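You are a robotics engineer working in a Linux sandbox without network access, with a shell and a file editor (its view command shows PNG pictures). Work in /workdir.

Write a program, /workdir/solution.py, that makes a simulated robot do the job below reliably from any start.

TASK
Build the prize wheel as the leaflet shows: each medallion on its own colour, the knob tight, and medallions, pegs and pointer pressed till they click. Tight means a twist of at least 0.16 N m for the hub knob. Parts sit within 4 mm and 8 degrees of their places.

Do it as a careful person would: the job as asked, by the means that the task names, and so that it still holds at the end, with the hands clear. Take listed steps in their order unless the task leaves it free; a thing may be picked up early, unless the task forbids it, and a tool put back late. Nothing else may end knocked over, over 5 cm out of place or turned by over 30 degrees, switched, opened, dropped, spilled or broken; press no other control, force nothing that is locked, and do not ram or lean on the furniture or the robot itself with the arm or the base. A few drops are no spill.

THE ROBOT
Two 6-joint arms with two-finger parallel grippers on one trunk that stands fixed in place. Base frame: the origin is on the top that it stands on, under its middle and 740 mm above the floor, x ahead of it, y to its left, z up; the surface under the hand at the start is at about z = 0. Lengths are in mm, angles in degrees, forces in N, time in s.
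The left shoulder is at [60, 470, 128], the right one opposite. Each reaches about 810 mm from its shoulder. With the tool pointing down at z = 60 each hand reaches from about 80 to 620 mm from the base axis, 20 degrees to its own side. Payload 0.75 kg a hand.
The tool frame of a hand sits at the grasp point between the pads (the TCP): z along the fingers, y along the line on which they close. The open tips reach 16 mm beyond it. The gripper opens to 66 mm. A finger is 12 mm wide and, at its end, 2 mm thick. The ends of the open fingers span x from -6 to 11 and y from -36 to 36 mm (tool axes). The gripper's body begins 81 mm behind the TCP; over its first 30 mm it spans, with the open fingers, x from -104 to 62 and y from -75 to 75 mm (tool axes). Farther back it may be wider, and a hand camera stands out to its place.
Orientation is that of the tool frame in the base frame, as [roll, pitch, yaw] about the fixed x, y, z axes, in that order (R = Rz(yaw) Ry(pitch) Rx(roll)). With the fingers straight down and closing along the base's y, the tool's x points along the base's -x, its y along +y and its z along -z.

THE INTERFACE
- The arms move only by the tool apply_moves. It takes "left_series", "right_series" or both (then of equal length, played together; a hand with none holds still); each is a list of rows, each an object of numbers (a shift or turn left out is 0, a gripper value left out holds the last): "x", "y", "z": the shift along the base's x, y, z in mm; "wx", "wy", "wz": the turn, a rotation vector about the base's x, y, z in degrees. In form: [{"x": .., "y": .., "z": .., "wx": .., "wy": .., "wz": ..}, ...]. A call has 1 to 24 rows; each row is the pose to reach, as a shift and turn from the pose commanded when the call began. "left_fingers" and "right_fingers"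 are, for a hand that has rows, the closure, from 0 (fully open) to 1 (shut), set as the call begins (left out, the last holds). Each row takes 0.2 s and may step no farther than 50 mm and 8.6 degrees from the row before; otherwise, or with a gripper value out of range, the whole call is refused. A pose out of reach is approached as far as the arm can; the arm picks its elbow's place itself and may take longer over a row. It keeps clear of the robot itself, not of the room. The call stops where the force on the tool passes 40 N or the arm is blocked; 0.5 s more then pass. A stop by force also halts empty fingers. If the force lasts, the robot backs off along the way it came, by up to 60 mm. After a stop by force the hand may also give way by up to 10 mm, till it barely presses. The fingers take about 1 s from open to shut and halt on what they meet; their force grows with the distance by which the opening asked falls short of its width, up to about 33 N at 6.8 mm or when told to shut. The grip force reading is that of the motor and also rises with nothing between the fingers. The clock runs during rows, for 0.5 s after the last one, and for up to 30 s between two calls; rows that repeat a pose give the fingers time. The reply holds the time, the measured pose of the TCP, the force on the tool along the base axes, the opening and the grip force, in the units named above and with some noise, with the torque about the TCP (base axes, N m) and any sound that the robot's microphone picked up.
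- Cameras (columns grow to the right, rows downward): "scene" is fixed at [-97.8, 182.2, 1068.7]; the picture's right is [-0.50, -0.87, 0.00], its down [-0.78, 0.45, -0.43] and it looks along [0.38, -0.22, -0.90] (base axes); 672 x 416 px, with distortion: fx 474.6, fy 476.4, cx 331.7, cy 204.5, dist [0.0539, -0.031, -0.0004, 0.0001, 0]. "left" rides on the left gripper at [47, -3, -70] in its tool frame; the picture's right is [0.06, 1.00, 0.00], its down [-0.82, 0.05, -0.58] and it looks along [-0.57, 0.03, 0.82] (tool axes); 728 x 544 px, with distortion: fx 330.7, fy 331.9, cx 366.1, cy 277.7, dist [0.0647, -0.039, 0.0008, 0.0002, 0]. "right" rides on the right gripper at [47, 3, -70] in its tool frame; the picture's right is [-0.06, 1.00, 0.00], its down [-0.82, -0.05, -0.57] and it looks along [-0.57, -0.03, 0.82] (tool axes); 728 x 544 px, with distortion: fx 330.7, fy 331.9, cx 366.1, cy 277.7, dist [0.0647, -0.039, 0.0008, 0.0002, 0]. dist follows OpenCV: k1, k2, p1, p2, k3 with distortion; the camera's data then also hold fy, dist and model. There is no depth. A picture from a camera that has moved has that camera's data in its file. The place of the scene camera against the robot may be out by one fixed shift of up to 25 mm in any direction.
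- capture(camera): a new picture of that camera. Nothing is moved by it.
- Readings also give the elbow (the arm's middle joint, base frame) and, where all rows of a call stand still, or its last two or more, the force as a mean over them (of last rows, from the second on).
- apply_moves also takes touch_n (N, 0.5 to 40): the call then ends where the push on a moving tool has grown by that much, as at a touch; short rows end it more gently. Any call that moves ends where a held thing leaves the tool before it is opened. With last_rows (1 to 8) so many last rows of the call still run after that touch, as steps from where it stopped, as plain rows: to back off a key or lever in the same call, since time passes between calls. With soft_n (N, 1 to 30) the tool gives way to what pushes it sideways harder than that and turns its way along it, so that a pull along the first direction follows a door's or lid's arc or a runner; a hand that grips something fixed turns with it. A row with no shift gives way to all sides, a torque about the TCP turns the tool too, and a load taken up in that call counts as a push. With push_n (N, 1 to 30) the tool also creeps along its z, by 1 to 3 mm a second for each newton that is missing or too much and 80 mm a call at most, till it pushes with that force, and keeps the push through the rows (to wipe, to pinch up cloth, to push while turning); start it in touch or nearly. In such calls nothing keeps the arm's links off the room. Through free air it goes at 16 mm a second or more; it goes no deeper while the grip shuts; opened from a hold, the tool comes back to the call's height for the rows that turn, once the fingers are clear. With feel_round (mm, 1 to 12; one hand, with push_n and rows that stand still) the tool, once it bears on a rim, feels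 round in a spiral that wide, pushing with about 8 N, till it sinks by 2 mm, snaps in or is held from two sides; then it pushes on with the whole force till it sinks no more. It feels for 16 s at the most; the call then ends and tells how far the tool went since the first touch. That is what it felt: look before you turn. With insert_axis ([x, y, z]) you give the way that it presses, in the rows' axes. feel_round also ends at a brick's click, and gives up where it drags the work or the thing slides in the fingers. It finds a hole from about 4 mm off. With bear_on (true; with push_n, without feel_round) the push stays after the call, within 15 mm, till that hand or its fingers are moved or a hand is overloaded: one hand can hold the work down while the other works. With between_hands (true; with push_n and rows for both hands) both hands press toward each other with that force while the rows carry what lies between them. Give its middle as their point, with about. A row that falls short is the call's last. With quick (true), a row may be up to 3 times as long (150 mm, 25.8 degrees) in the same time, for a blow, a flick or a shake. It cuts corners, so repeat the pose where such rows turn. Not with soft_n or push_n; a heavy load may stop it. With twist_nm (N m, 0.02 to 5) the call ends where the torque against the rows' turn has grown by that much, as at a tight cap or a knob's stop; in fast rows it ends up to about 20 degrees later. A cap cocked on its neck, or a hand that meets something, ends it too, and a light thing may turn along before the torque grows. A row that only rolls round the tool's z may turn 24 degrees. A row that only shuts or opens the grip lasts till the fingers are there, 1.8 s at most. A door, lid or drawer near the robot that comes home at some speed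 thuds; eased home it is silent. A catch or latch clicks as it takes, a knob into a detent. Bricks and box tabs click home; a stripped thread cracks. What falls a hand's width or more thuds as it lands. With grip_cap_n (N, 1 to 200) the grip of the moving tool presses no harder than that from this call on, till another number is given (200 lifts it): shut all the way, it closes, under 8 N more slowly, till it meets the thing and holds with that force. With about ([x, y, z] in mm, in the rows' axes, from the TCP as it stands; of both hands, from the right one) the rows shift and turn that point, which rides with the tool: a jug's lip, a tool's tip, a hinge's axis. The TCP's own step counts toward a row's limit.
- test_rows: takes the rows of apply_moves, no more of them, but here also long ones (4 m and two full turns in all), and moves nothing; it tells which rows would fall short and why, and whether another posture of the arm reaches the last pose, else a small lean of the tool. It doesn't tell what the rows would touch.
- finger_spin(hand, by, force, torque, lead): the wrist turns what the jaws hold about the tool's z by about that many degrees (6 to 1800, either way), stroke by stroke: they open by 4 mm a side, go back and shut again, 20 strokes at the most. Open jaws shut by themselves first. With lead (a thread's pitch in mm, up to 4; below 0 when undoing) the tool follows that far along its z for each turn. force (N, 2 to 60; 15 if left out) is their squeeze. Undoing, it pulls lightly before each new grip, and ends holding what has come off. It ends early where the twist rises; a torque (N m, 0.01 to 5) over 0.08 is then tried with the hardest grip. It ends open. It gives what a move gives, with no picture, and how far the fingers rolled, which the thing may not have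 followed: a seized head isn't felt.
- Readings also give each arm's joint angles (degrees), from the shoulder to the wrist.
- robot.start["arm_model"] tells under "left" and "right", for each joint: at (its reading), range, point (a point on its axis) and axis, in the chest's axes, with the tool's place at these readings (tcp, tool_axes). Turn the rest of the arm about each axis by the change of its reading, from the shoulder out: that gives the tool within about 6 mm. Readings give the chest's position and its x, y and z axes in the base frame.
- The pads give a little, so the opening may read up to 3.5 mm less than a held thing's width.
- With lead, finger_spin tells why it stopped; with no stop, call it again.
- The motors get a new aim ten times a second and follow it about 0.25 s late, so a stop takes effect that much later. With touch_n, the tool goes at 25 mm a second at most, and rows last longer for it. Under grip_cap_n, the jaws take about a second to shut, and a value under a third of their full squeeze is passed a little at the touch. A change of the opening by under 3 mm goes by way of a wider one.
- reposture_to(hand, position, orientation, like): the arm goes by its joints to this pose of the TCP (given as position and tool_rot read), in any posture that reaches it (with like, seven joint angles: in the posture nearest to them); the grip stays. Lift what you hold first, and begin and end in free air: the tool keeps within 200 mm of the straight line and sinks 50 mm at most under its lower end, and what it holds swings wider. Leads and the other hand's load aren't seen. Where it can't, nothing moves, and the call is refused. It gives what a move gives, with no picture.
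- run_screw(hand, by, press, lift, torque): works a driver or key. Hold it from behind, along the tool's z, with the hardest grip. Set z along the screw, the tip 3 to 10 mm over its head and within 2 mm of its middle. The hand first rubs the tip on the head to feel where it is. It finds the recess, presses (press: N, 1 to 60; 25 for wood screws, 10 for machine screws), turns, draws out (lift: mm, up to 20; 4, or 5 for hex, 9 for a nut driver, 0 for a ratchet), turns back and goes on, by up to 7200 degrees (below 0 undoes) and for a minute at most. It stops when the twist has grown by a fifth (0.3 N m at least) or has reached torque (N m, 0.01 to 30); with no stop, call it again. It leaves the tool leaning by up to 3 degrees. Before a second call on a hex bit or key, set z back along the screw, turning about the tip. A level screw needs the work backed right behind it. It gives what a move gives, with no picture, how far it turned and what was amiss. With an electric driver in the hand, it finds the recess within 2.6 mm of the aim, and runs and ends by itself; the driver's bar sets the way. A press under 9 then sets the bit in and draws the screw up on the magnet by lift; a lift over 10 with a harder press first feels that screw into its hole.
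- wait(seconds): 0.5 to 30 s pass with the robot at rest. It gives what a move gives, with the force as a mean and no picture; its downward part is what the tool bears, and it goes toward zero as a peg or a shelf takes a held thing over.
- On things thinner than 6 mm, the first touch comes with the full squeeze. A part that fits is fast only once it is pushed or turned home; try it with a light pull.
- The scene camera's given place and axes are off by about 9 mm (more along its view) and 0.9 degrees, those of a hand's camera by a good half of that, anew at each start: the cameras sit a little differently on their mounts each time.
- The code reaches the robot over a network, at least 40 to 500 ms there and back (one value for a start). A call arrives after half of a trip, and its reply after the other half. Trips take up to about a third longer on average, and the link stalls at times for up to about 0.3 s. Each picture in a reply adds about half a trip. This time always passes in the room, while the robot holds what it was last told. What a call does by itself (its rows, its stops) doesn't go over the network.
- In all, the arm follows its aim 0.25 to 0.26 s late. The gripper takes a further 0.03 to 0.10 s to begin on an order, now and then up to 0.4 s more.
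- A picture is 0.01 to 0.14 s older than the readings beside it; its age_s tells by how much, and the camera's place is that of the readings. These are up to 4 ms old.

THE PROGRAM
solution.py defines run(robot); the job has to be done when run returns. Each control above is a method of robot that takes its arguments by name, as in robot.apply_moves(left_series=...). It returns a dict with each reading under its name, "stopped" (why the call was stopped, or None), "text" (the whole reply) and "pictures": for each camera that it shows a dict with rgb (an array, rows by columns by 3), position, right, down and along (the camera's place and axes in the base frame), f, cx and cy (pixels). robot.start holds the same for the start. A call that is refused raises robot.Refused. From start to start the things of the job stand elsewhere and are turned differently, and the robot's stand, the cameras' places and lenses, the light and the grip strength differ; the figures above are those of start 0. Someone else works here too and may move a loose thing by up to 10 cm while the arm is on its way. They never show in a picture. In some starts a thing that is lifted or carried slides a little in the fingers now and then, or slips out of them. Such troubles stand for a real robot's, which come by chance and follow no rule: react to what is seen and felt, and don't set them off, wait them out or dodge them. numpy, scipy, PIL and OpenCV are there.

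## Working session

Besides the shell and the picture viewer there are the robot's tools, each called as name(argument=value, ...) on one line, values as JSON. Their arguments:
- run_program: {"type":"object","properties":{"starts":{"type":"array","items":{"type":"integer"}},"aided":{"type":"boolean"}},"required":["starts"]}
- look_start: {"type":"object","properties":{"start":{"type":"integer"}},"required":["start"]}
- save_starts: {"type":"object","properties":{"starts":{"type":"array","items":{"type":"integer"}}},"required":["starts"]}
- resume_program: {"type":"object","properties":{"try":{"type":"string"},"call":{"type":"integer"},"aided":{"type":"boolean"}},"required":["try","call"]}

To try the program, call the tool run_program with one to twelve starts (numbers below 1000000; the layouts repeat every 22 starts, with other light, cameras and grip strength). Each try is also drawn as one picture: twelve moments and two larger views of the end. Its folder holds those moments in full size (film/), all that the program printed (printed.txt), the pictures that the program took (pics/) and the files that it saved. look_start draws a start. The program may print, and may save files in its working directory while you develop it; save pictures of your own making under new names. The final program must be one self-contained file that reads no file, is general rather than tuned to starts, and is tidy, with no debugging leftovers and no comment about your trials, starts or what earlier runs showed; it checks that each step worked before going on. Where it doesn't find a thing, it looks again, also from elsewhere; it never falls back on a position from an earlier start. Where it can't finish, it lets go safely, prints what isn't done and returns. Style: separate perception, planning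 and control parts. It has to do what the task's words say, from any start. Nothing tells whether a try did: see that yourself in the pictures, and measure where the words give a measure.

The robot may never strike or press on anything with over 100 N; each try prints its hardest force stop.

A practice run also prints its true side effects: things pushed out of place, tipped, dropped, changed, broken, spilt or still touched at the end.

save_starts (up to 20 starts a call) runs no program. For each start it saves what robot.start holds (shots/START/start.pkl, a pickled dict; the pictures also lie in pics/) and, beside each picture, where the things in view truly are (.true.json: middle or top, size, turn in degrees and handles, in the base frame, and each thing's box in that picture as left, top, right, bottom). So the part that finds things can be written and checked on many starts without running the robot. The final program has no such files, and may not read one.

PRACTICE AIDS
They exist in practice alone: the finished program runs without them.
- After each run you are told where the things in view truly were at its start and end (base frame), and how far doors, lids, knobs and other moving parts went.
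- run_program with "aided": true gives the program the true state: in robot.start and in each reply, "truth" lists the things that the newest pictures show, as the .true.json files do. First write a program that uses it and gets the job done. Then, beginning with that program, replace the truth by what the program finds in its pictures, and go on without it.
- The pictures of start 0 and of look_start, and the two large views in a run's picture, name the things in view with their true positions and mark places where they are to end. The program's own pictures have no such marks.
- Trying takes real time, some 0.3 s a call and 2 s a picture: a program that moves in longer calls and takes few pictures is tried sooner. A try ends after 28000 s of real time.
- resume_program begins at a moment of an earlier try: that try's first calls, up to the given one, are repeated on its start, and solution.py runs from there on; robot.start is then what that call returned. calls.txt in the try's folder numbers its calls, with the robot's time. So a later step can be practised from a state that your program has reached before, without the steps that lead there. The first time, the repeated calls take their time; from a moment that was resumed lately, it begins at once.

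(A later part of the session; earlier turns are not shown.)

```bash
cd /workdir; ls; wc -l src/*; cat dev/final.sh dev/build.sh dev/ed.py
```

```text
dev
out
pics
runs
shots
solution.py
src
start0
    99 src/a_geometry.py
    96 src/b_kinematics.py
   258 src/c_shapes.py
   432 src/d_vision.py
   187 src/e_parts.py
   364 src/f_bench.py
   405 src/g_planning.py
   202 src/h_control.py
   580 src/i_job.py
  2623 total
#!/bin/sh
cd /workdir; cat src/*.py | grep -v '# DEV' > solution.py; python3 -c "import solution"; grep -n 'trace\|DEV' solution.py; wc -l solution.py
#!/bin/sh
cd /workdir; cat src/*.py dev/hook.py "$@" > solution.py; python3 -c "import solution"
import glob
def sub(old,new,count=1):
    hits=[(f,open(f).read()) for f in sorted(glob.glob('/workdir/src/*.py'))+['/workdir/dev/hook.py']]
    hits=[(f,s) for f,s in hits if old in s]
    n=sum(s.count(old) for f,s in hits)
    assert n==count, (n,old[:80])
    for f,s in hits: open(f,'w').write(s.replace(old,new))
def block(first,until,new):
    """replace from `first` up to (not including) `until`"""
    hits=[(f,open(f).read()) for f in sorted(glob.glob('/workdir/src/*.py'))+['/workdir/dev/hook.py']]
    hits=[(f,s) for f,s in hits if first in s]; assert len(hits)==1 and hits[0][1].count(first)==1,(len(hits),first)
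    f,s=hits[0]; a=s.index(first); b=s.index(until,a+len(first)) if until else len(s)
    open(f,'w').write(s[:a]+new+s[b:])
```

```bash
cd /workdir; cat src/i_job.py
```

```text
# =============================================================================================
# Control, second part: the job.
# =============================================================================================

class Job:
    PATIENCE = 12  # setbacks that are borne for one part
    REFITS = 6  # how often a part may have to be fitted anew
    TIGHT = .28  # N m beyond the wrist's own friction; .16 are asked
    THREAD = 1.25  # mm that the knob sinks in one turn

    def __init__(self, robot):
        self.robot, self.seeds = robot, itertools.count()
        self.faults = (Setback, robot.Refused, ValueError, cv2.error)  # the last two: a fit broke down
        self.arms = [Arm(robot, "left"), Arm(robot, "right")]
        self.bench = self.scene = self.before = self.hold = None
        self.tight = False

    # ----- Getting about -----

    def travel(self, arm, joints, **options):
        """Takes an arm to a posture, with the other one out of its way."""
        for other in self.arms:
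            if other is not arm and joints is not arm.rest:
                self.park(other)
        if self.hold and self.hold.arm is arm:
            arm.travel(joints, self.bench.space([self.hold.part]), self.hold.load)
            self.check_hold()
        else:
            arm.travel(joints, self.bench.space(), **options)

    def park(self, *arms):
        for arm in arms:
            if not arm.parked:
                self.travel(arm, arm.rest)

    def reach(self, arm, tool, **options):
        self.travel(arm, arm.posture(tool), **options)
        arm.settle(tool)

    def check_hold(self, leg=None):
        if not self.hold.firm:
            raise Setback(f"the {self.hold.part.shape.name} is not in the hand")
        if leg and abs(wrap(self.hold.key[1] - leg.give.key[1])) > 15:
            raise Setback(f"the {self.hold.part.shape.name} has swivelled in the hand")

    # ----- Looking -----

    def look(self, arm):
        view = arm.look()
        if self.hold and self.hold.arm is arm:
            self.check_hold()
            self.hold.sight(arm.mask(view) if self.hold.part.shape is WHEEL else view)
        return arm.mask(view)

    def overview(self):
        view = View(balanced(self.robot.capture(camera="scene")["pictures"]["scene"]))
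        view.rig = self.scene = self.scene or SceneRig(view)
        view.pose = self.scene.camera(None)
        for arm in self.arms:
            for limb in arm.linkage.limbs(arm.joints):
                view.hide_solid(limb)
        trace("look", None, view)  # DEV
        return view

    def visit(self, arm, postures):
        """Pictures from each of the postures."""
        for joints in tour(arm.joints, postures):
            self.reach(arm, arm.linkage.tool(joints), opening=WIDE_OPEN)
            yield arm.look()

    def sweep(self, area, on_top):
        """Each arm with its pictures of its share of an area; of the base too if `on_top`."""
        space, cells = self.bench.space(), self.bench.floor(area.cells(25).reshape(-1, 3))
        cells = cells[(space.distance(cells + 75 * UP) > 15) & ((cells[:, 2] < 5) | on_top)] + 10 * UP
        nearer = np.argmin(length(cells[:, None] - self.bench.shoulders), 1)
        for index, arm in sorted(enumerate(self.arms), key=lambda pair: pair[1].parked):
            if np.mean(nearer == index) > .12:
                for view in self.visit(arm, cover(arm.rig, cells[nearer == index], space, next(self.seeds))):
                    yield arm, view

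    def orient(self):
        """Calibrates the cameras and arms on the large things, and finds the small parts."""
        def learn(arm, view):
            if arm not in seated and calibration.sight_fingers(view, arm.opening):
                seated.append(arm)
            views.append(arm.mask(view))
            calibration.sight_pieces(view, 520)
            for thing, piece in zip(bench.large, calibration.pieces):
                bench.move(thing, piece.frame)

        calibration, seated, views, self.scene = Calibration(), [], [], None
        for arm in self.arms:
            arm.follow(joint_line(arm.linkage, arm.joints, arm.rest))
            arm.rig = calibration.add(HandRig(arm.linkage, arm.rig.given))
        before = self.overview()
        calibration.add(before.rig)
        calibration.sight_pieces(before)
        bench = self.bench = Bench([Thing(piece.shape, piece.guess) for piece in calibration.pieces],
                                   np.array([arm.linkage.shoulder for arm in self.arms]))
        for arm, beside in zip(self.arms, (bench.wheel, bench.tray)):
            for distances, count in (((340, 400), 1), ((200, 300), 3)):
                postures = [joints for thing in (beside, bench.base) for joints in vantages(
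                    arm.rig, [thing.frame[:3, 3]], bench.space(), distances, count, next(self.seeds))]
                for view in self.visit(arm, postures):
                    learn(arm, view)
        for arm, view in self.sweep(bench.scatter, False):
            learn(arm, view)
        for view in [before, *views]:
            view.pose = view.rig.camera(view.joints)
        if not all(piece.found for piece in calibration.pieces[:3]):
            raise Absence("not all of the kit is to be seen")
        moved = bench.review(before) + self.review()
        if any(piece.found and thing in moved for thing, piece in zip(bench.large, calibration.pieces)):
            raise Setback("something was moved during the calibration")
        self.take_stock(views, bench.scatter)

    def review(self):
        """Checks from above that the large things lie where they did. Returns those that don't."""
        self.park(*self.arms)
        return self.bench.review(self.overview(), self.hold and self.hold.part)

    def take_stock(self, views, area):
        """Notes the parts that pictures of an area show, and looks again at the doubtful ones."""
        bench, known = self.bench, self.bench.candidates
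        bench.take_stock(views, area)
        for part in bench.parts:
            if part.score < SURE and part not in known and part in bench.parts:
                spot = bench.floor(part.middle[None])[0]
                views = self.inspect(spot)
                bench.candidates.remove(part)
                if not bench.adopt(views, part.shape, spot):
                    bench.candidates.append(part)
                    bench.take_stock(views, Area(spot, 80, 80))

    def survey(self, area):
        self.take_stock([arm.mask(view) for arm, view in self.sweep(area, True)], area)

    def find(self, seats):
        """The part to fit next, looked for ever more widely if none is known."""
        def rank(part):
            way = min(length(seat.frame[:3, 3] - part.middle) for seat in seats if seat.kind is part.shape)
            return part.frame[2, 2] < .9, way

        for least, area in ((.55, self.bench.scatter), (.42, self.bench.table), (0, None)):
            parts = [part for part in self.bench.parts
                     if part.score > least and any(seat.kind is part.shape for seat in seats)]
            if parts:
                return min(parts, key=rank)
            if area:
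                self.survey(area)
        raise Absence(f"no {seats[0].kind.name} is to be seen")

    def inspect(self, spot, distance=150):
        """Pictures of a spot from several sides, by the nearer hand and from as near as may be."""
        space, arms = self.bench.space(), sorted(self.arms, key=lambda arm: length(spot - arm.linkage.shoulder))
        for way, arm in itertools.product((distance, distance + 80), arms):
            postures = all_round(arm.rig, spot + 10 * UP, space, (way, way + 80), next(self.seeds))
            trace("inspect", spot.round(), len(postures))  # DEV
            if len(postures) > 2:
                return [arm.mask(view) for view in self.visit(arm, postures)]
        return []

    def seek(self, thing):
        """Looks for the base or the wheel, from above and then from near."""
        self.review()
        self.bench.relocate(self.inspect(thing.frame[:3, 3], 260), thing)

    def miss(self, part, spot):
        """Looks for a part that has got away near a spot: first where the table looks changed."""
        bench, spot = self.bench, self.bench.floor(spot[None])[0]
        if part is bench.wheel:
            part.frame = level(spot, heading(part.frame[:, 0]))
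            return self.seek(part)
        bench.candidates.remove(part)
        bench.refuted += [part] * int(part.score < SURE)
        if part.score > .55:
            self.review()
            changed = changes(self.before, self.overview(), bench.floor_map(bench.table))
            leads = [lead for lead in changed if 15 < length((lead - part.middle)[:2]) and bench.is_open(lead)]
            if not any(bench.adopt(self.inspect(lead), part.shape, lead) for lead in leads[:3] + [spot]):
                self.survey(Area(spot, 150, 150))

    # ----- Handling -----

    def pick(self, part, grasp):
        arm, kind = grasp.arm, part.shape
        self.reach(arm, lifted(arm.linkage, grasp.tool, HOVER), opening=grasp.opening)
        floor = carry(part.frame, kind.corners)[:, 2].min()
        estimate, planned = examined(self.look(arm), part), replace(part)
        if not estimate:
            self.miss(part, part.middle)
            raise Setback(f"the {kind.name} is not where it was seen")
        for attempt in range(3):
            part.frame = estimate.frame
            goal = brought(grasp.tool, planned.frame, part.frame, kind)
            if length(part.middle - planned.middle) > 7 or length(gap(goal, grasp.tool)[3:]) > 14:
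                raise Setback(f"the {kind.name} lies otherwise than it seemed to")
            standoff = max(5.5 - lowest(grasp.tool, grasp.opening) + floor, 0)
            poised = shifted(goal, UP * standoff)
            if attempt and length((arm.tip - carry(poised, GRIP)) * [1, 1, .5]) < 1.5:
                break
            if not attempt:
                arm.glide(shifted(poised, 2 * UP), 9)
            arm.settle(poised, 1)
            estimate = estimate.loosened(arm.tool, WOBBLE).refined(self.look(arm), kind)
            trace("closer", part, estimate)  # DEV
            if estimate.share < .15:
                raise Setback(f"the {kind.name} is not between the fingers")
        for tolerance in (2, 2.5):
            if abs(arm.tip[2] - carry(goal, GRIP)[2]) > tolerance:
                arm.sink(arm.tip[2] - carry(goal, GRIP)[2], 1.5, 3)
        arm.grip()
        self.hold = Hold(part, grasp, inverse(arm.tool) @ estimate.frame)
        self.check_hold()
        arm.rise(HOVER)
        self.check_hold()

    def set_down(self, leg):
        """Sets the held part on a free spot."""
        hold, arm = self.hold, self.hold.arm
        self.reach(arm, shifted(leg.give.tool, UP * HOVER))
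        self.look(arm)
        self.check_hold(leg)
        goal = hold.bringing(leg.give.tool, leg.stop.frame)
        arm.glide(arm.over(goal, STANDOFF + 2), 9)
        arm.settle(arm.over(goal, STANDOFF), 2)
        arm.sink(arm.tip[2] - carry(goal, GRIP)[2] + 2.5, 1, STANDOFF - 3)
        self.let_go(leg.give.opening)
        hold.part.frame = brought(hold.part.frame, hold.part.frame, leg.stop.frame, hold.part.shape)

    def let_go(self, opening):
        hold, arm = self.hold, self.hold.arm
        self.check_hold()
        hold.part.frame, self.hold = arm.tool @ hold.frame, None
        arm.release(opening)
        arm.rise(HOVER)

    def sight_seat(self, arm, seat, tolerance=15):
        """Looks at a seat, notes where its holder lies, and returns the seat's estimate."""
        expected = seat.expected()
        target = seat.sighted(self.look(arm), expected)
        if not target.share:
            self.seek(seat.holder)
            raise Setback(f"the seat of the {seat.kind.name} is not to be seen")
        self.bench.move(seat.holder, target.frame @ inverse(seat.place))
        if length(gap(target.frame, expected.frame)[:3]) > tolerance:
            raise Setback(f"the seat of the {seat.kind.name} has moved")
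        return target

    def line_up(self, leg, target, bias):
        """Poises the held part over its seat. Returns the seat's estimate and the tool's pose
        with the part home."""
        seat, hold, arm = leg.stop.seat, self.hold, self.hold.arm
        for attempt in range(4):
            self.check_hold(leg)
            home = hold.bringing(leg.give.tool, shifted(target.frame, bias))
            poised = arm.over(shifted(home, UP * seat.entry), seat.lead + STANDOFF)
            way = carry(poised, hold.frame[:3, 3]) - carry(arm.tool, hold.frame[:3, 3])
            trace("line_up", hold, target, way)  # DEV
            if attempt == 3 or length(way * [1, 1, .2]) < 1 and length(gap(poised, arm.tool)[3:]) < 3:
                return target, home
            if length(way) > 6 or length(gap(poised, arm.tool)[3:]) > 3:
                arm.glide(shifted(poised, 3 * UP), 10)
            arm.settle(poised, .75, hold.frame[:3, 3])
            target = seat.sighted(self.look(arm), target)

    def insert(self, leg, target):
        """Puts the held part in its seat."""
        seat, part, arm = leg.stop.seat, self.hold.part, self.hold.arm
        finish = self.press if seat.clicks else self.screw if seat.kind is KNOB else self.slide
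        for attempt, aside in enumerate((0, 0, 1.3, -1.3)):
            target, home = self.line_up(leg, target, unit(arm.tool[:3, 0] * [1, 1, 0]) * aside)
            height = carry(home, GRIP)[2]
            if finish(arm, seat, home, arm.tip[2] - height - seat.entry, attempt):
                self.let_go(leg.give.opening)
                if finish == self.slide:
                    self.confirm(arm, part, target)
                return self.bench.fill(seat, part)
            arm.relax()
            arm.rise(height + seat.entry + seat.lead + STANDOFF + 10 - arm.tip[2])
            arm.settle(arm.tool)
            target = seat.sighted(self.look(arm), target.loosened(seat.holder.frame, 1.5, 1.5, .1, .1, .1, 2))
        raise Setback(f"the {seat.kind.name} does not go in")

    def press(self, arm, seat, home, air, attempt):
        """Presses a part into its seat. Tells if it clicked, or at least stands upright in there.
        A peg would stand just as deep beside its socket, so it has to click."""
        clicks = arm.clicks
        left = arm.sink(air + seat.entry + 6, 6 + attempt, air - 2)
        if arm.clicks == clicks and left < 6 + seat.entry / 3 and seat.kind is PEG:
            arm.sink(max(left, 2), 12)
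        if arm.clicks > clicks or left > 6 + seat.entry / 3 or seat.kind is PEG:
            return arm.clicks > clicks
        arm.relax()
        self.look(arm)
        return (arm.tool @ self.hold.frame)[2, 2] > .99

    @staticmethod
    def slide(arm, seat, home, air, attempt):
        """Starts a part gently on its pin and, if it goes on, lowers it all the way."""
        if arm.sink(air + 8, 3 + attempt, air - seat.lead - 2) > 3:
            return False
        arm.glide(shifted(home, 4 * UP), 5)
        arm.sink(max(arm.tip[2] - carry(home, GRIP)[2], 0) + 1.5, 2.5)
        return True

    def screw(self, arm, seat, home, air, attempt):
        """Starts the knob on its thread. Tells if it then holds against a light pull."""
        return (arm.sink(air + 5, 2.5, air - 2) > 1
                and self.stroke(arm, carry(arm.tool, self.hold.frame[:3, 3]))
                and arm.sink(-9, 2.5) > 3)

    def stroke(self, arm, axis):
        """Turns the knob clockwise about its axis. Tells if it ran freely all the way."""
        tool, turns = arm.tool, np.linspace(0, STROKE / 2 - arm.joints[5], 47)[1:]
        path = [shifted(turned(tool, -UP * turn, axis), -UP * self.THREAD * turn / 360) for turn in turns]
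        return arm.follow(map(arm.posture, path), twist_nm=.2)

    def confirm(self, arm, part, target):
        """Makes sure with a picture that a part lies on its seat."""
        turn = heading(part.frame[:, 0]) - heading(target.frame[:, 0])
        guess = target.at(level((0, 0, 0), turn)).loosened(target.frame, 2, 2, 2, 1, 1, 3)
        seen = guess.refined(self.look(arm), part.shape, 10)
        trace("confirm", part, seen, guess)  # DEV
        if seen.share < .25 or length(gap(seen.frame, guess.frame)[:3]) > 4.5:
            self.miss(part, part.middle)
            raise Setback(f"the {part.shape.name} does not lie on its seat")
        if part is self.bench.wheel:
            part.frame = level([*seen.frame[:2, 3], 34], heading(seen.frame[:, 0]))

    # ----- Work on the fitted parts -----

    def tighten(self, seat):
        """Turns the knob, stroke by stroke, till it withstands a fresh grip too."""
        def grasp():
            return shifted(tool, (knob.frame[:3, 3] - carry(tool, GRIP)) * [1, 1, 0])

        arm, tool = wrench(self.arms, seat)
        opening, free, idle = 2 * KNOB.radius + 22, True, []
        self.reach(arm, shifted(tool, 25 * UP), opening=opening)
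        knob = self.sight_seat(arm, seat).at(pose(3 * UP)).loosened(seat.frame, 0, 0, 3, 0, 0, 0)
        arm.glide(shifted(grasp(), 3 * UP), 9)
        for _ in range(14):
            for _ in range(3):
                arm.settle(grasp(), 1)
                seen = knob.loosened(knob.frame, 2, 2, 1, .3, .3, .1).refined(self.look(arm), KNOB)
                trace("knob", round(seen.share, 2), seen.frame[:3, 3], arm.tip)  # DEV
                knob = seen if seen.share > .3 else knob
                if length(gap(grasp(), arm.tool)[:2]) < 1.5:
                    break
            arm.grip()
            if not arm.holds(KNOB):
                arm.release(opening)
                if seen.share < .3:
                    return self.undo(seat)
                raise Setback("the knob slid out of the fingers")
            if not free and self.withstands(arm, np.median(idle)):
                self.tight = True
                arm.play([arm.command] * 4, opening=opening)
                arm.rise(HOVER)
                return True
            free = self.stroke(arm, knob.frame[:3, 3])
            knob = replace(knob, frame=shifted(knob.frame, (arm.tip - knob.frame[:3, 3]) * [1, 1, 0]))
            arm.release(opening)
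            arm.spin(arm.posture(grasp())[5] - arm.joints[5] - 2)
            idle.append(abs(arm.torque))
        raise Setback("the knob does not get tight")

    def withstands(self, arm, idle):
        """Twists the knob on a little at a time. Tells if the twist rose to that of a tight knob."""
        for _ in range(15):
            arm.spin(2)
            if arm.torque - idle > self.TIGHT:
                print(f"the knob is twisted tight with {arm.torque - idle:.2f} N m")
                return True
        return False

    @property
    def unclicked(self):
        """How many of the fitted parts, by the sounds so far, have still to click home."""
        return (sum(seat.filled and seat.clicks for seat in self.bench.seats)
                - sum(arm.clicks for arm in self.arms))

    def push_home(self, seat, force):
        """Presses on a fitted part with the shut fingers."""
        arm, tool = thumb(self.bench.space(), self.arms, seat)
        before = seat.frame
        self.reach(arm, shifted(tool, UP * HOVER), opening=FORK)
        tool = shifted(tool, gap(self.sight_seat(arm, seat).frame, before)[:3])
        arm.glide(arm.over(tool, STANDOFF + 6), 9, opening=0)
        arm.settle(arm.over(tool, STANDOFF + 3), 1)
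        air = arm.tip[2] - carry(tool, GRIP)[2]
        arm.sink(air + 7, force, air - 3)
        arm.relax()
        arm.rise(HOVER)

    def secure(self, seat):
        """Presses the part in a seat, and then its neighbours, till no click is missing."""
        fitted = sorted((other for other in self.bench.seats if other.filled and other.clicks),
                        key=lambda other: length(gap(other.frame, seat.frame)[:3]))
        for other, force in [(seat, 10)] + [(other, 15) for other in fitted[:3]]:
            if self.unclicked > 0:
                self.push_home(other, force)
        return self.unclicked <= 0 or self.undo(seat)

    def check_aim(self, seat):
        """Measures from several sides how the pointer stands, and has it refitted if it is askew."""
        turns = []
        for view in self.inspect(carry(seat.frame, UP * POINTER.height)):
            target = seat.sighted(view, seat.expected())
            seen = target.loosened(target.frame, .5, .5, 1, .5, .5, 6).refined(view, POINTER, 12)
            trace("aim", round(target.share, 2), round(seen.share, 2), gap(seen.frame, target.frame))  # DEV
            if seen.share > .5:
                turns.append(gap(seen.frame, target.frame)[5])
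        trace("pointer", heading(seat.frame[:, 0]))  # DEV
        if not turns:
            raise Absence("the pointer is not to be seen on its post")
        print(f"the pointer is {abs(np.median(turns)):.1f} degrees off its place")
        return abs(np.median(turns)) < 6 or self.undo(seat)

    def undo(self, seat):
        """Counts a part that cannot be made fast as loose again, to be fitted anew."""
        print(f"the {seat.kind.name} has to be fitted anew")
        self.recover()
        self.bench.empty(seat)
        return True

    def turn_wheel(self, aim, tolerance):
        """Turns the wheel to a heading by a medallion, with the open fingers as a fork."""
        def remaining():
            return wrap(aim - heading(wheel.frame[:, 0]))

        wheel, turn = self.bench.wheel, wrap(aim - heading(self.bench.wheel.frame[:, 0]))
        if abs(turn) > tolerance:
            free = [arm for arm in self.arms if not self.hold or arm is not self.hold.arm]
            arm, seat, place, share = fork(self.bench, free, turn)
            self.reach(arm, shifted(wheel.frame @ place, UP * HOVER), opening=FORK)
            self.sight_seat(arm, seat)
            turn = share * (turn + wrap(remaining() - turn))
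            arm.glide(shifted(wheel.frame @ place, 2 * UP), 9)
            arm.settle(wheel.frame @ place, 2)
            angles = np.linspace(0, turn + 2.5 * np.sign(turn), int(abs(turn) / 6) + 4)
            path = [arm.posture(wheel.frame @ level((0, 0, 0), angle) @ place) for angle in angles]
            wheel.frame = wheel.frame @ level((0, 0, 0), turn)
            arm.follow(path, opening=31)
            arm.release(FORK)
            arm.rise(HOVER)
            self.sight_seat(arm, seat)
            self.secure(seat)
        return abs(remaining()) <= tolerance

    # ----- The sequence -----

    def carry_on(self, part, seats, setbacks):
        """Brings a part one leg nearer to a seat, or into it."""
        leg, turn = Planner(self.bench, self.arms, part, seats, self.hold, setbacks).next_leg()
        trace("leg", part, leg, turn)  # DEV
        if turn:
            return self.turn_wheel(heading(self.bench.wheel.frame[:, 0]) + turn, min(abs(turn) / 2, 12))
        arm, seat, target = leg.give.arm, leg.stop.seat, None
        if not self.hold:  # against this picture, a part that gets away will stand out
            self.park(*self.arms)
            self.before = self.overview()
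        if seat and part.shape is WHEEL:  # once in the hand, the wheel hides the axle
            target = seat.expected()
            if not self.hold:
                self.reach(arm, lookout(leg.give.tool, seat))
                target = self.sight_seat(arm, seat)
        if not self.hold:
            self.pick(part, leg.take)
        if seat:
            self.reach(arm, lookout(leg.give.tool, seat))
            if target:
                self.look(arm)
            self.insert(leg, target or self.sight_seat(arm, seat))
        else:
            self.set_down(leg)

    def recover(self):
        """Brings the hands clear after a setback, and looks for a part that has got away."""
        lost = self.hold if self.hold and not self.hold.firm else None
        if lost:
            lost.arm.release(max(lost.grasp.opening, lost.arm.opening + 8))
        for arm in self.arms:
            height = 100 + (self.hold.part.shape.pinch if self.hold else 0)
            if arm.tip[2] < height:
                arm.relax()
                arm.rise(height - arm.tip[2])
        if lost:
            self.hold = None
            self.miss(lost.part, lost.arm.tip)

    def persist(self, action):
        """Repeats an action, which is told the number of setbacks so far, till it says it is done."""
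        setbacks = troubled = 0
        for _ in range(2 * self.PATIENCE):
            try:
                if troubled:
                    self.recover()
                troubled = False
                if action(setbacks):
                    return
            except self.faults as setback:
                print("setback:", setback)
                trace("setback", setback)  # DEV
                setbacks, troubled = setbacks + getattr(setback, "weight", 1), True
                if setbacks >= self.PATIENCE:
                    break
        raise Setback("too many setbacks")

    def fit_one(self, seats):
        """Fills one of the seats."""
        def advance(setbacks):
            nonlocal part, since
            if part in self.bench.candidates and setbacks > since + 2 and not self.hold:
                self.miss(part, part.middle)
            if part not in self.bench.candidates:
                part, since = self.find(seats), setbacks
            self.carry_on(part, [seat for seat in seats if seat.kind is part.shape], setbacks)
            return any(seat.filled for seat in seats)

        part, since = None, 0
        self.persist(advance)
        seat = next(seat for seat in seats if seat.filled)
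        if seat.kind is KNOB:
            self.persist(lambda setbacks: self.tighten(seat))
            self.persist(lambda setbacks: self.review() or True)  # the wheel may have turned along
        if seat.clicks:
            self.persist(lambda setbacks: self.secure(seat))
        if seat.kind is POINTER and seat.filled:
            self.persist(lambda setbacks: self.check_aim(seat))

    def home(self, tolerance):
        """Turns the wheel's red sector to the pointer's post, as the leaflet shows it."""
        self.persist(lambda setbacks: any(self.turn_wheel(heading(self.bench.base.frame[:, 0]), limit)
                                          for limit in np.linspace(tolerance, 6.5, 4)))

    def build(self):
        self.persist(lambda setbacks: self.orient() or True)
        for _ in range(len(self.bench.seats) + self.REFITS):
            empty = self.bench.due
            if not empty:
                break
            trace("checkpoint", self, empty)  # DEV
            if empty[0].kind is SPACER:
                self.home(3)
            self.fit_one(empty)
        self.persist(lambda setbacks: self.review() or True)
        self.home(6)

    def withdraw(self):
        """Sets down whatever is still in a hand, and brings both hands clear."""
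        if self.hold:
            self.set_down(Planner(self.bench, self.arms, self.hold.part, [], self.hold, 0).refuge())
        if self.bench:
            self.park(*self.arms)
        return True

    def arrears(self):
        """What is not done."""
        if not self.bench:
            return ["the kit was not found, so nothing is built"]
        return ([f"a {seat.kind.name} is not fitted" for seat in self.bench.seats if not seat.filled]
                + ["the knob is not tight"] * (not self.tight)
                + ["a part has not clicked home"] * max(self.unclicked, 0))


def run(robot):
    job = Job(robot)
    for task in (job.build, job.recover, lambda: job.persist(lambda setbacks: job.withdraw())):
        try:
            task()
        except job.faults as setback:
            print("gave up:", setback)
    for arrear in job.arrears():
        print("not done:", arrear)
    if not job.arrears():
        print("the prize wheel is built")
```

```bash
cd /workdir; cat src/f_bench.py
```

```text
# =============================================================================================
# Perception, fourth part: what is known about the bench and about the part in the hand.
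# =============================================================================================

class Setback(Exception):
    """A step did not go as planned."""
    weight = 1


class Obstruction(Setback):
    """An arm ran into something."""
    weight = 3


class Absence(Setback):
    """A search from many sides has not found what is needed."""
    weight = 4


class Space:
    """The table and the obstacles on it, given as pairs of a frame and its blocks."""

    def __init__(self, groups):
        rows = [(inverse(frame @ block.frame @ pose(UP * block.height / 2))[:3],
                 (block.half_x, block.half_y, block.height / 2), block.corner)
                for frame, blocks in groups for block in blocks]
        self.frames, self.halves, self.corners = map(np.float32, zip(*rows))

    def distance(self, points, stretch=1):
        """From each point to the nearest obstacle, negative inside, with heights stretched."""
        beyond = np.abs(self.frames[..., :3] @ np.float32(points).T + self.frames[..., 3:])
        x, y, z = (beyond - self.halves[..., None]).transpose(1, 0, 2)
        corner = self.corners[:, None]
        aside = self.joined(x + corner, y + corner) - corner
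        return np.minimum(self.joined(aside, z * stretch).min(0), points[:, 2] * stretch)

    @staticmethod
    def joined(a, b):
        return np.where(np.minimum(a, b) > 0, np.sqrt(a * a + b * b), np.maximum(a, b))

    def clearance(self, tool, body, stretch=1):
        """The least distance to a body on the tool, given as rows of point and radius."""
        return np.min(self.distance(carry(tool, body[:, :3]), stretch) - body[:, 3])


@dataclass(eq=False)
class Seat:
    """The place of a part on its holder, the base or the wheel."""
    kind: Kind
    holder: Thing
    place: np.ndarray
    entry: float  # how far above its place the part begins to fit closely
    guides: list  # shapes on the holder, with their places, that show where the seat is
    lead: float = 0.0  # how far a thinner tip stands out above the entry
    lean: float = 20.0  # the hand's best lean
    clicks: bool = False
    filled: bool = False

    @property
    def frame(self):
        return self.holder.frame @ self.place

    def expected(self):
        turn = 3 if isinstance(self.holder.shape, Wheel) else 1
        return Estimate(self.holder.frame, variances(3, 3, 1.5, .5, .5, turn)).at(self.place)

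    def sighted(self, view, estimate):
        """An estimate of the seat with what a picture adds; its share is 0 if that is nothing.

        A piece of the base's outline can mislead, so a surprise there needs a guide's support."""
        holder = replace(estimate, share=0).loosened(view.pose, WOBBLE).at(inverse(self.place))
        fit = recognise(view, self.holder.shape, holder.frame, holder.covariance)
        if fit:
            found, supported = self.guided(view, holder.updated(fit))
            surprise = length(gap(found.frame, estimate.frame)[:3])
            if supported or surprise < 3 or isinstance(self.holder.shape, Wheel):
                return found
        return self.guided(view, holder)[0]

    def guided(self, view, holder):
        """The seat's estimate from its holder's and from the guides, and whether any was seen."""
        supported = False
        for shape, place in self.guides:
            guide = holder.at(place).loosened(holder.frame @ place, .7, .7, .3, .1, .1, .1)
            if in_sight(view, shape, guide.frame) > 60:
                guide = guide.refined(view, shape, 10)
                trace("guide", shape, view, guide, holder.at(place))  # DEV
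                if guide.share > .35:
                    holder, supported = guide.at(inverse(place)), True
        return holder.at(self.place), supported


class Bench:
    """The large things, the loose parts, and the seats in the leaflet's steps."""

    def __init__(self, things, shoulders):
        self.base, self.tray, self.wheel, self.wheel_tray, self.leaflet = self.large = things
        self.shoulders, self.candidates, self.refuted = shoulders, [self.wheel], []
        self.fixtures = [drum((0, 0, 0), 48, 130), drum((0, 0, 0), 35, 600)]
        for foot in shoulders * [1, 1, 0]:
            self.fixtures += [drum(foot, 108, 22), drum(foot, 72, 160)]
        wall, lamp = self.leaflet.frame[0, 3] + 175, shoulders[0, 1] + 140  # behind and left of the table
        self.fixtures += [Block(pose([wall + 200, 0, 0]), 200, 900, 900),
                          Block(pose([0, lamp + 200, 0]), 900, 200, 900)]
        self.unseen = [Block(np.eye(4), 900, 900, SPACER.height)]  # till the parts are found
        axle, sockets = (AXLE, AXLE_AT), [pose(top - 8 * UP) for top in WHEEL.sockets]
        self.steps = [
            [Seat(BEARING, self.base, AXLE_AT, 42, [axle], lead=10)],
            [Seat(WHEEL, self.base, shifted(AXLE_AT, 12 * UP), 30, [(BEARING, AXLE_AT), axle],
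                  lead=10, lean=0)],
            [Seat(KNOB, self.wheel, pose(33 * UP), 7, [], lean=0)],
            [Seat(kind, self.wheel, pose(top - 7 * UP), 7, [], clicks=True)
             for kind, top in zip(MEDALLIONS, WHEEL.rings)],
            [Seat(PEG, self.wheel, place, 8, [(SOCKET, place)], clicks=True) for place in sockets],
            [Seat(SPACER, self.base, POST_AT, 68, [(POST, POST_AT)], lead=1)],
            [Seat(POINTER, self.base, POST_AT @ level(58 * UP, 180), 10, [(SPACER, POST_AT)],
                  lead=1, lean=10, clicks=True)]]
        self.seats = sum(self.steps, [])

    @property
    def mounted(self):
        return self.steps[1][0].filled

    @property
    def due(self):
        """The empty seats of the first step that has any."""
        return next(filter(None, ([seat for seat in step if not seat.filled] for step in self.steps)), [])

    @property
    def handles(self):
        """The fitted medallions, by which the wheel can be turned."""
        return [seat for seat in self.seats if seat.filled and seat.kind in MEDALLIONS]

    @property
    def fitted(self):
        return [Thing(seat.kind, seat.frame) for seat in self.seats if seat.filled]

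    @property
    def parts(self):
        """Of each kind, the likeliest candidates: as many as are still to be fitted."""
        wanted = [seat.kind for seat in self.seats if not seat.filled]
        ranked = sorted(self.candidates, key=lambda part: -part.score)
        return [part for kind in dict.fromkeys(wanted)
                for part in [part for part in ranked if part.shape is kind][:wanted.count(kind)]]

    @property
    def scatter(self):
        """The area about the parts tray and the base, in which the parts are looked for first."""
        return Area(self.tray.frame[:3, 3] + [-10, 80, 0], 290, 390)

    @property
    def table(self):
        """The area before the leaflet that the hands can search."""
        return Area(self.leaflet.frame[:3, 3] * [1, 0, 0] - [240, 0, 0], 340, 570)

    def space(self, without=()):
        things = [thing for thing in dict.fromkeys(self.large + self.parts) if thing not in without]
        return Space([(np.eye(4), self.fixtures + self.unseen)]
                     + [(thing.frame, thing.shape.blocks) for thing in things]
                     + [(seat.frame, seat.kind.blocks) for seat in self.seats
                        if seat.filled and seat.kind is not WHEEL])

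    def floor(self, points):
        """The points moved up or down to the surface on which a part would rest there."""
        heights = np.zeros(len(points))
        for plate in (self.tray, self.wheel_tray, self.base):
            local = np.abs(carry(inverse(plate.frame), points))
            heights[np.all(local[:, :2] < plate.shape.size[:2], 1)] = plate.shape.floor
        if self.mounted:
            hub = self.wheel.frame[:3, 3]
            heights[length((points - hub)[:, :2]) < WHEEL.RADIUS] = hub[2] + 8
        return np.c_[points[:, :2], heights]

    def is_open(self, spot):
        """Tells if a spot lies in the open, not under the leaflet or the robot."""
        return self.space().distance(spot[None] + 100 * UP)[0] > 0

    def floor_map(self, area):
        cells = area.cells(4)
        return self.floor(cells.reshape(-1, 3)).reshape(cells.shape)

    def move(self, thing, frame):
        """Notes where a large thing lies; the base and the wheel on it move together."""
        frame = level([*frame[:2, 3], thing.frame[2, 3]], heading(frame[:, 0]))
        if self.mounted and thing is self.base:
            self.wheel.frame = frame @ inverse(thing.frame) @ self.wheel.frame
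        if self.mounted and thing is self.wheel:
            self.base.frame = shifted(self.base.frame, gap(frame, thing.frame)[:3])
        thing.frame = frame

    def review(self, view, held=None):
        """Follows the large things in the scene camera's picture. Returns those that were moved."""
        moved = []
        for thing in self.large:
            near, far = (recognise(view, thing.shape, thing.frame, variances(way, way, 1, .1, .1, turn))
                         for way, turn in ((2, 1), (50, 90 if thing is self.wheel else 15)))
            fit = far if far and (not near or far.matched > 1.2 * near.matched) else near
            if fit and thing is not held:
                change = gap(fit.frame, thing.frame)
                if length(change[:2]) + abs(change[5]) > 7:
                    moved.append(thing)
                    self.move(thing, fit.frame)
        return moved

    def relocate(self, views, thing):
        """Follows the base or the wheel in a hand's pictures. The loose wheel may lie tilted."""
        loose = thing is self.wheel and not self.mounted
        doubt = variances(40, 40, (12, 8, 8) if loose else (1, .5, .5), 60 if thing is self.wheel else 15)
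        fits = filter(None, (recognise(view, thing.shape, thing.frame, doubt) for view in views))
        fit = max(fits, key=lambda fit: fit.matched, default=None)
        if fit and loose:
            thing.frame = fit.frame
        elif fit:
            self.move(thing, fit.frame)

    def fill(self, seat, part):
        seat.filled = True
        self.candidates.remove(part)
        self.reshape_wheel()

    def empty(self, seat):
        seat.filled = False
        self.candidates.append(Thing(seat.kind, seat.frame))
        self.reshape_wheel()

    def reshape_wheel(self):
        fitted = [(carry(seat.place, UP * seat.kind.height), seat.kind.radius + 1)
                  for seat in self.seats if seat.filled and seat.holder is self.wheel]
        self.wheel.shape = Wheel(fitted) if fitted else WHEEL

    def take_stock(self, views, area):
        """Puts what the pictures show in an area in place of the candidates there."""
        wanted, self.unseen = {seat.kind for seat in self.seats if not seat.filled}, []
        space = self.space([part for part in self.candidates if part is not self.wheel])
        found = detect(views, [kind for kind in KINDS if kind in wanted], self.floor_map(area), space)
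        found = [part for part in found if not self.is_fitting(part)]
        for part, other in itertools.product(found, self.refuted):
            if part.shape is other.shape and length(offset(part.frame, other.frame)[:5]) < 20:
                part.score *= .75
        for part in self.candidates:
            shown = sum(visible(view, part.middle[None], space)[0] for view in views)
            if part is self.wheel or shown < 2 or not area.holds(part.middle):
                found.append(part)
        self.candidates = distinct(found, self.fitted)

    def adopt(self, views, kind, spot):
        """Adds a part that close pictures of a spot show for sure. Tells if there is one."""
        spots = [np.r_[spot[:2], floor] for floor in np.unique(self.floor(spot + spokes(8) * 10)[:, 2])]
        for merit, frame in sorted(scrutinise(views, kind, spots) if views else (), key=lambda way: -way[0]):
            part, faceless = Thing(kind, frame), kind in MEDALLIONS and frame[2, 2] < -.85
            if merit < .64:
                break
            if self.is_new(part) and merit + (.43 if faceless else locate(views, kind, frame, 0)[0]) > 1.18:
                part.frame = settled(kind, frame, self.floor(part.middle[None])[0, 2])
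                trace("adopt", part, merit)  # DEV
                self.candidates = distinct([part, *self.candidates], [])
                return True
        return False

    def is_fitting(self, part):
        """Tells if what looks like a part is sunk in the wheel, and so just a ring or socket of it."""
        body = part.shape.blocks[0]
        core = carry(part.frame @ body.frame, [UP * body.height / 2])
        room = Space([(self.wheel.frame, WHEEL.blocks)]).distance(core)[0]
        return room < min(body.half_x, body.height / 2) - 4

    def is_new(self, part):
        known = self.fitted + [other for other in self.parts if other.score > .55]
        return not self.is_fitting(part) and all(length(part.middle - other.middle) > other.shape.radius + 4
                                                 for other in known)


@dataclass
class Area:
    """A rectangle of the table."""
    middle: np.ndarray
    half_x: float
    half_y: float

    def cells(self, pitch):
        xs, ys = (np.arange(-half, half + 1, pitch) for half in (self.half_x, self.half_y))
        return (grid(xs, ys) + [*self.middle[:2], 0]).reshape(len(xs), len(ys), 3)

    def holds(self, point):
        """Tells if a point lies well inside."""
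        return np.all(np.abs(point - self.middle)[:2] + 50 < (self.half_x, self.half_y))


def examined(view, part):
    """A close look at a part that should rest as it was seen before: its estimate, or None."""
    def fitted(start):
        score, frame = max((locate([view], kind, turned(start, UP * turn, part.middle), 10)
                            for turn in turns), key=lambda option: option[0])
        if start[2, 2] < -.7 and kind in MEDALLIONS:  # upside down, its colour hardly shows
            score, frame = .4, start
        guess = Estimate(frame, np.eye(6) / 100).loosened(
            pose(carry(frame, UP * kind.height / 2)), 1.5, 1.5, 1.2, tilt, tilt, 7)
        return score, guess.refined(view, kind, 10)

    kind, lying = part.shape, abs(part.frame[2, 2]) < .9
    if kind is WHEEL:
        expected = Estimate(part.frame, variances(4, 4, 2, .7, .7, 4))
        fit = recognise(view, WHEEL, expected.frame, expected.covariance)
        return fit and expected.updated(fit)
    turns, tilt = range(-20, 21, 10) if lying or kind is POINTER else [0], 7 if lying else 1
    score, estimate = fitted(part.frame)
    if kind is PEG and lying:  # from afar, its ends are easily confused
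        rival_score, rival = fitted(turned(part.frame, UP * 180, carry(part.frame, UP * kind.pinch)))
        if rival_score / 3 + rival.share > score / 3 + estimate.share + .06:
            score, estimate = rival_score, rival
    trace("examined", part, view, score, estimate)  # DEV
    return estimate if score > .35 and score + estimate.share > .85 else None


class Hold:
    """How a part sits in the fingers: its pose in the tool frame."""

    SEATED = (.8, .3, .8, .7, 3, 2)
    SLIPPED = (3.5, .3, 3.5, 1, 10, 5)

    def __init__(self, part, grasp, frame):
        self.part, self.grasp, self.arm = part, grasp, grasp.arm
        axis, pinched = frame[:3, 2], carry(frame, UP * part.shape.pinch)
        clamped = turned(frame, swing(axis, axis * [1, 0, 1]), pinched)
        self.guess = self.frame = shifted(clamped, pinched * [0, -1, 0])

    @property
    def firm(self):
        return self.arm.holds(self.part.shape)

    @property
    def key(self):
        """The key of the grasp, changed if the part has swivelled far between the fingers."""
        side, pitch, spin = self.grasp.key
        actual = heading(self.frame[[2, 0], 2] * -1)
        return side, round(actual, -1) if abs(wrap(actual - pitch)) > 16 else pitch, spin

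    @property
    def load(self):
        corners = carry(self.frame, self.part.shape.corners[::3])
        return np.c_[corners, np.zeros(len(corners))]

    def bringing(self, tool, target):
        """The pose near `tool` in which the hand has the part at a target."""
        return brought(tool, tool @ self.frame, target, self.part.shape)

    def sight(self, view):
        """Measures the part in a picture, then hides it there."""
        tool, kind = self.arm.tool, self.part.shape
        guess, pinch = Estimate(tool @ self.guess, np.eye(6) / 100), tool @ pose(GRIP)
        seated, slipped = (guess.loosened(pinch, doubt).refined(view, kind, count)
                           for doubt, count in ((self.SEATED, 4), (self.SLIPPED, 16)))
        for angle in (20, -20, 40, -40, 60, -60) if seated.share < .65 and kind is not WHEEL else ():
            guess.frame = turned(tool @ self.guess, tool[:3, 1] * angle, pinch[:3, 3])
            slipped = max(slipped, guess.loosened(pinch, self.SLIPPED).refined(view, kind, 8),
                          key=lambda estimate: estimate.share)
        trace("hold", self, view, seated, slipped)  # DEV
        self.frame = inverse(tool) @ seated.frame
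        if slipped.share > seated.share + .1:
            self.guess = self.frame = inverse(tool) @ slipped.frame
        for corners, _ in kind.solids:
            view.hide_solid(carry(tool @ self.frame, corners))
```

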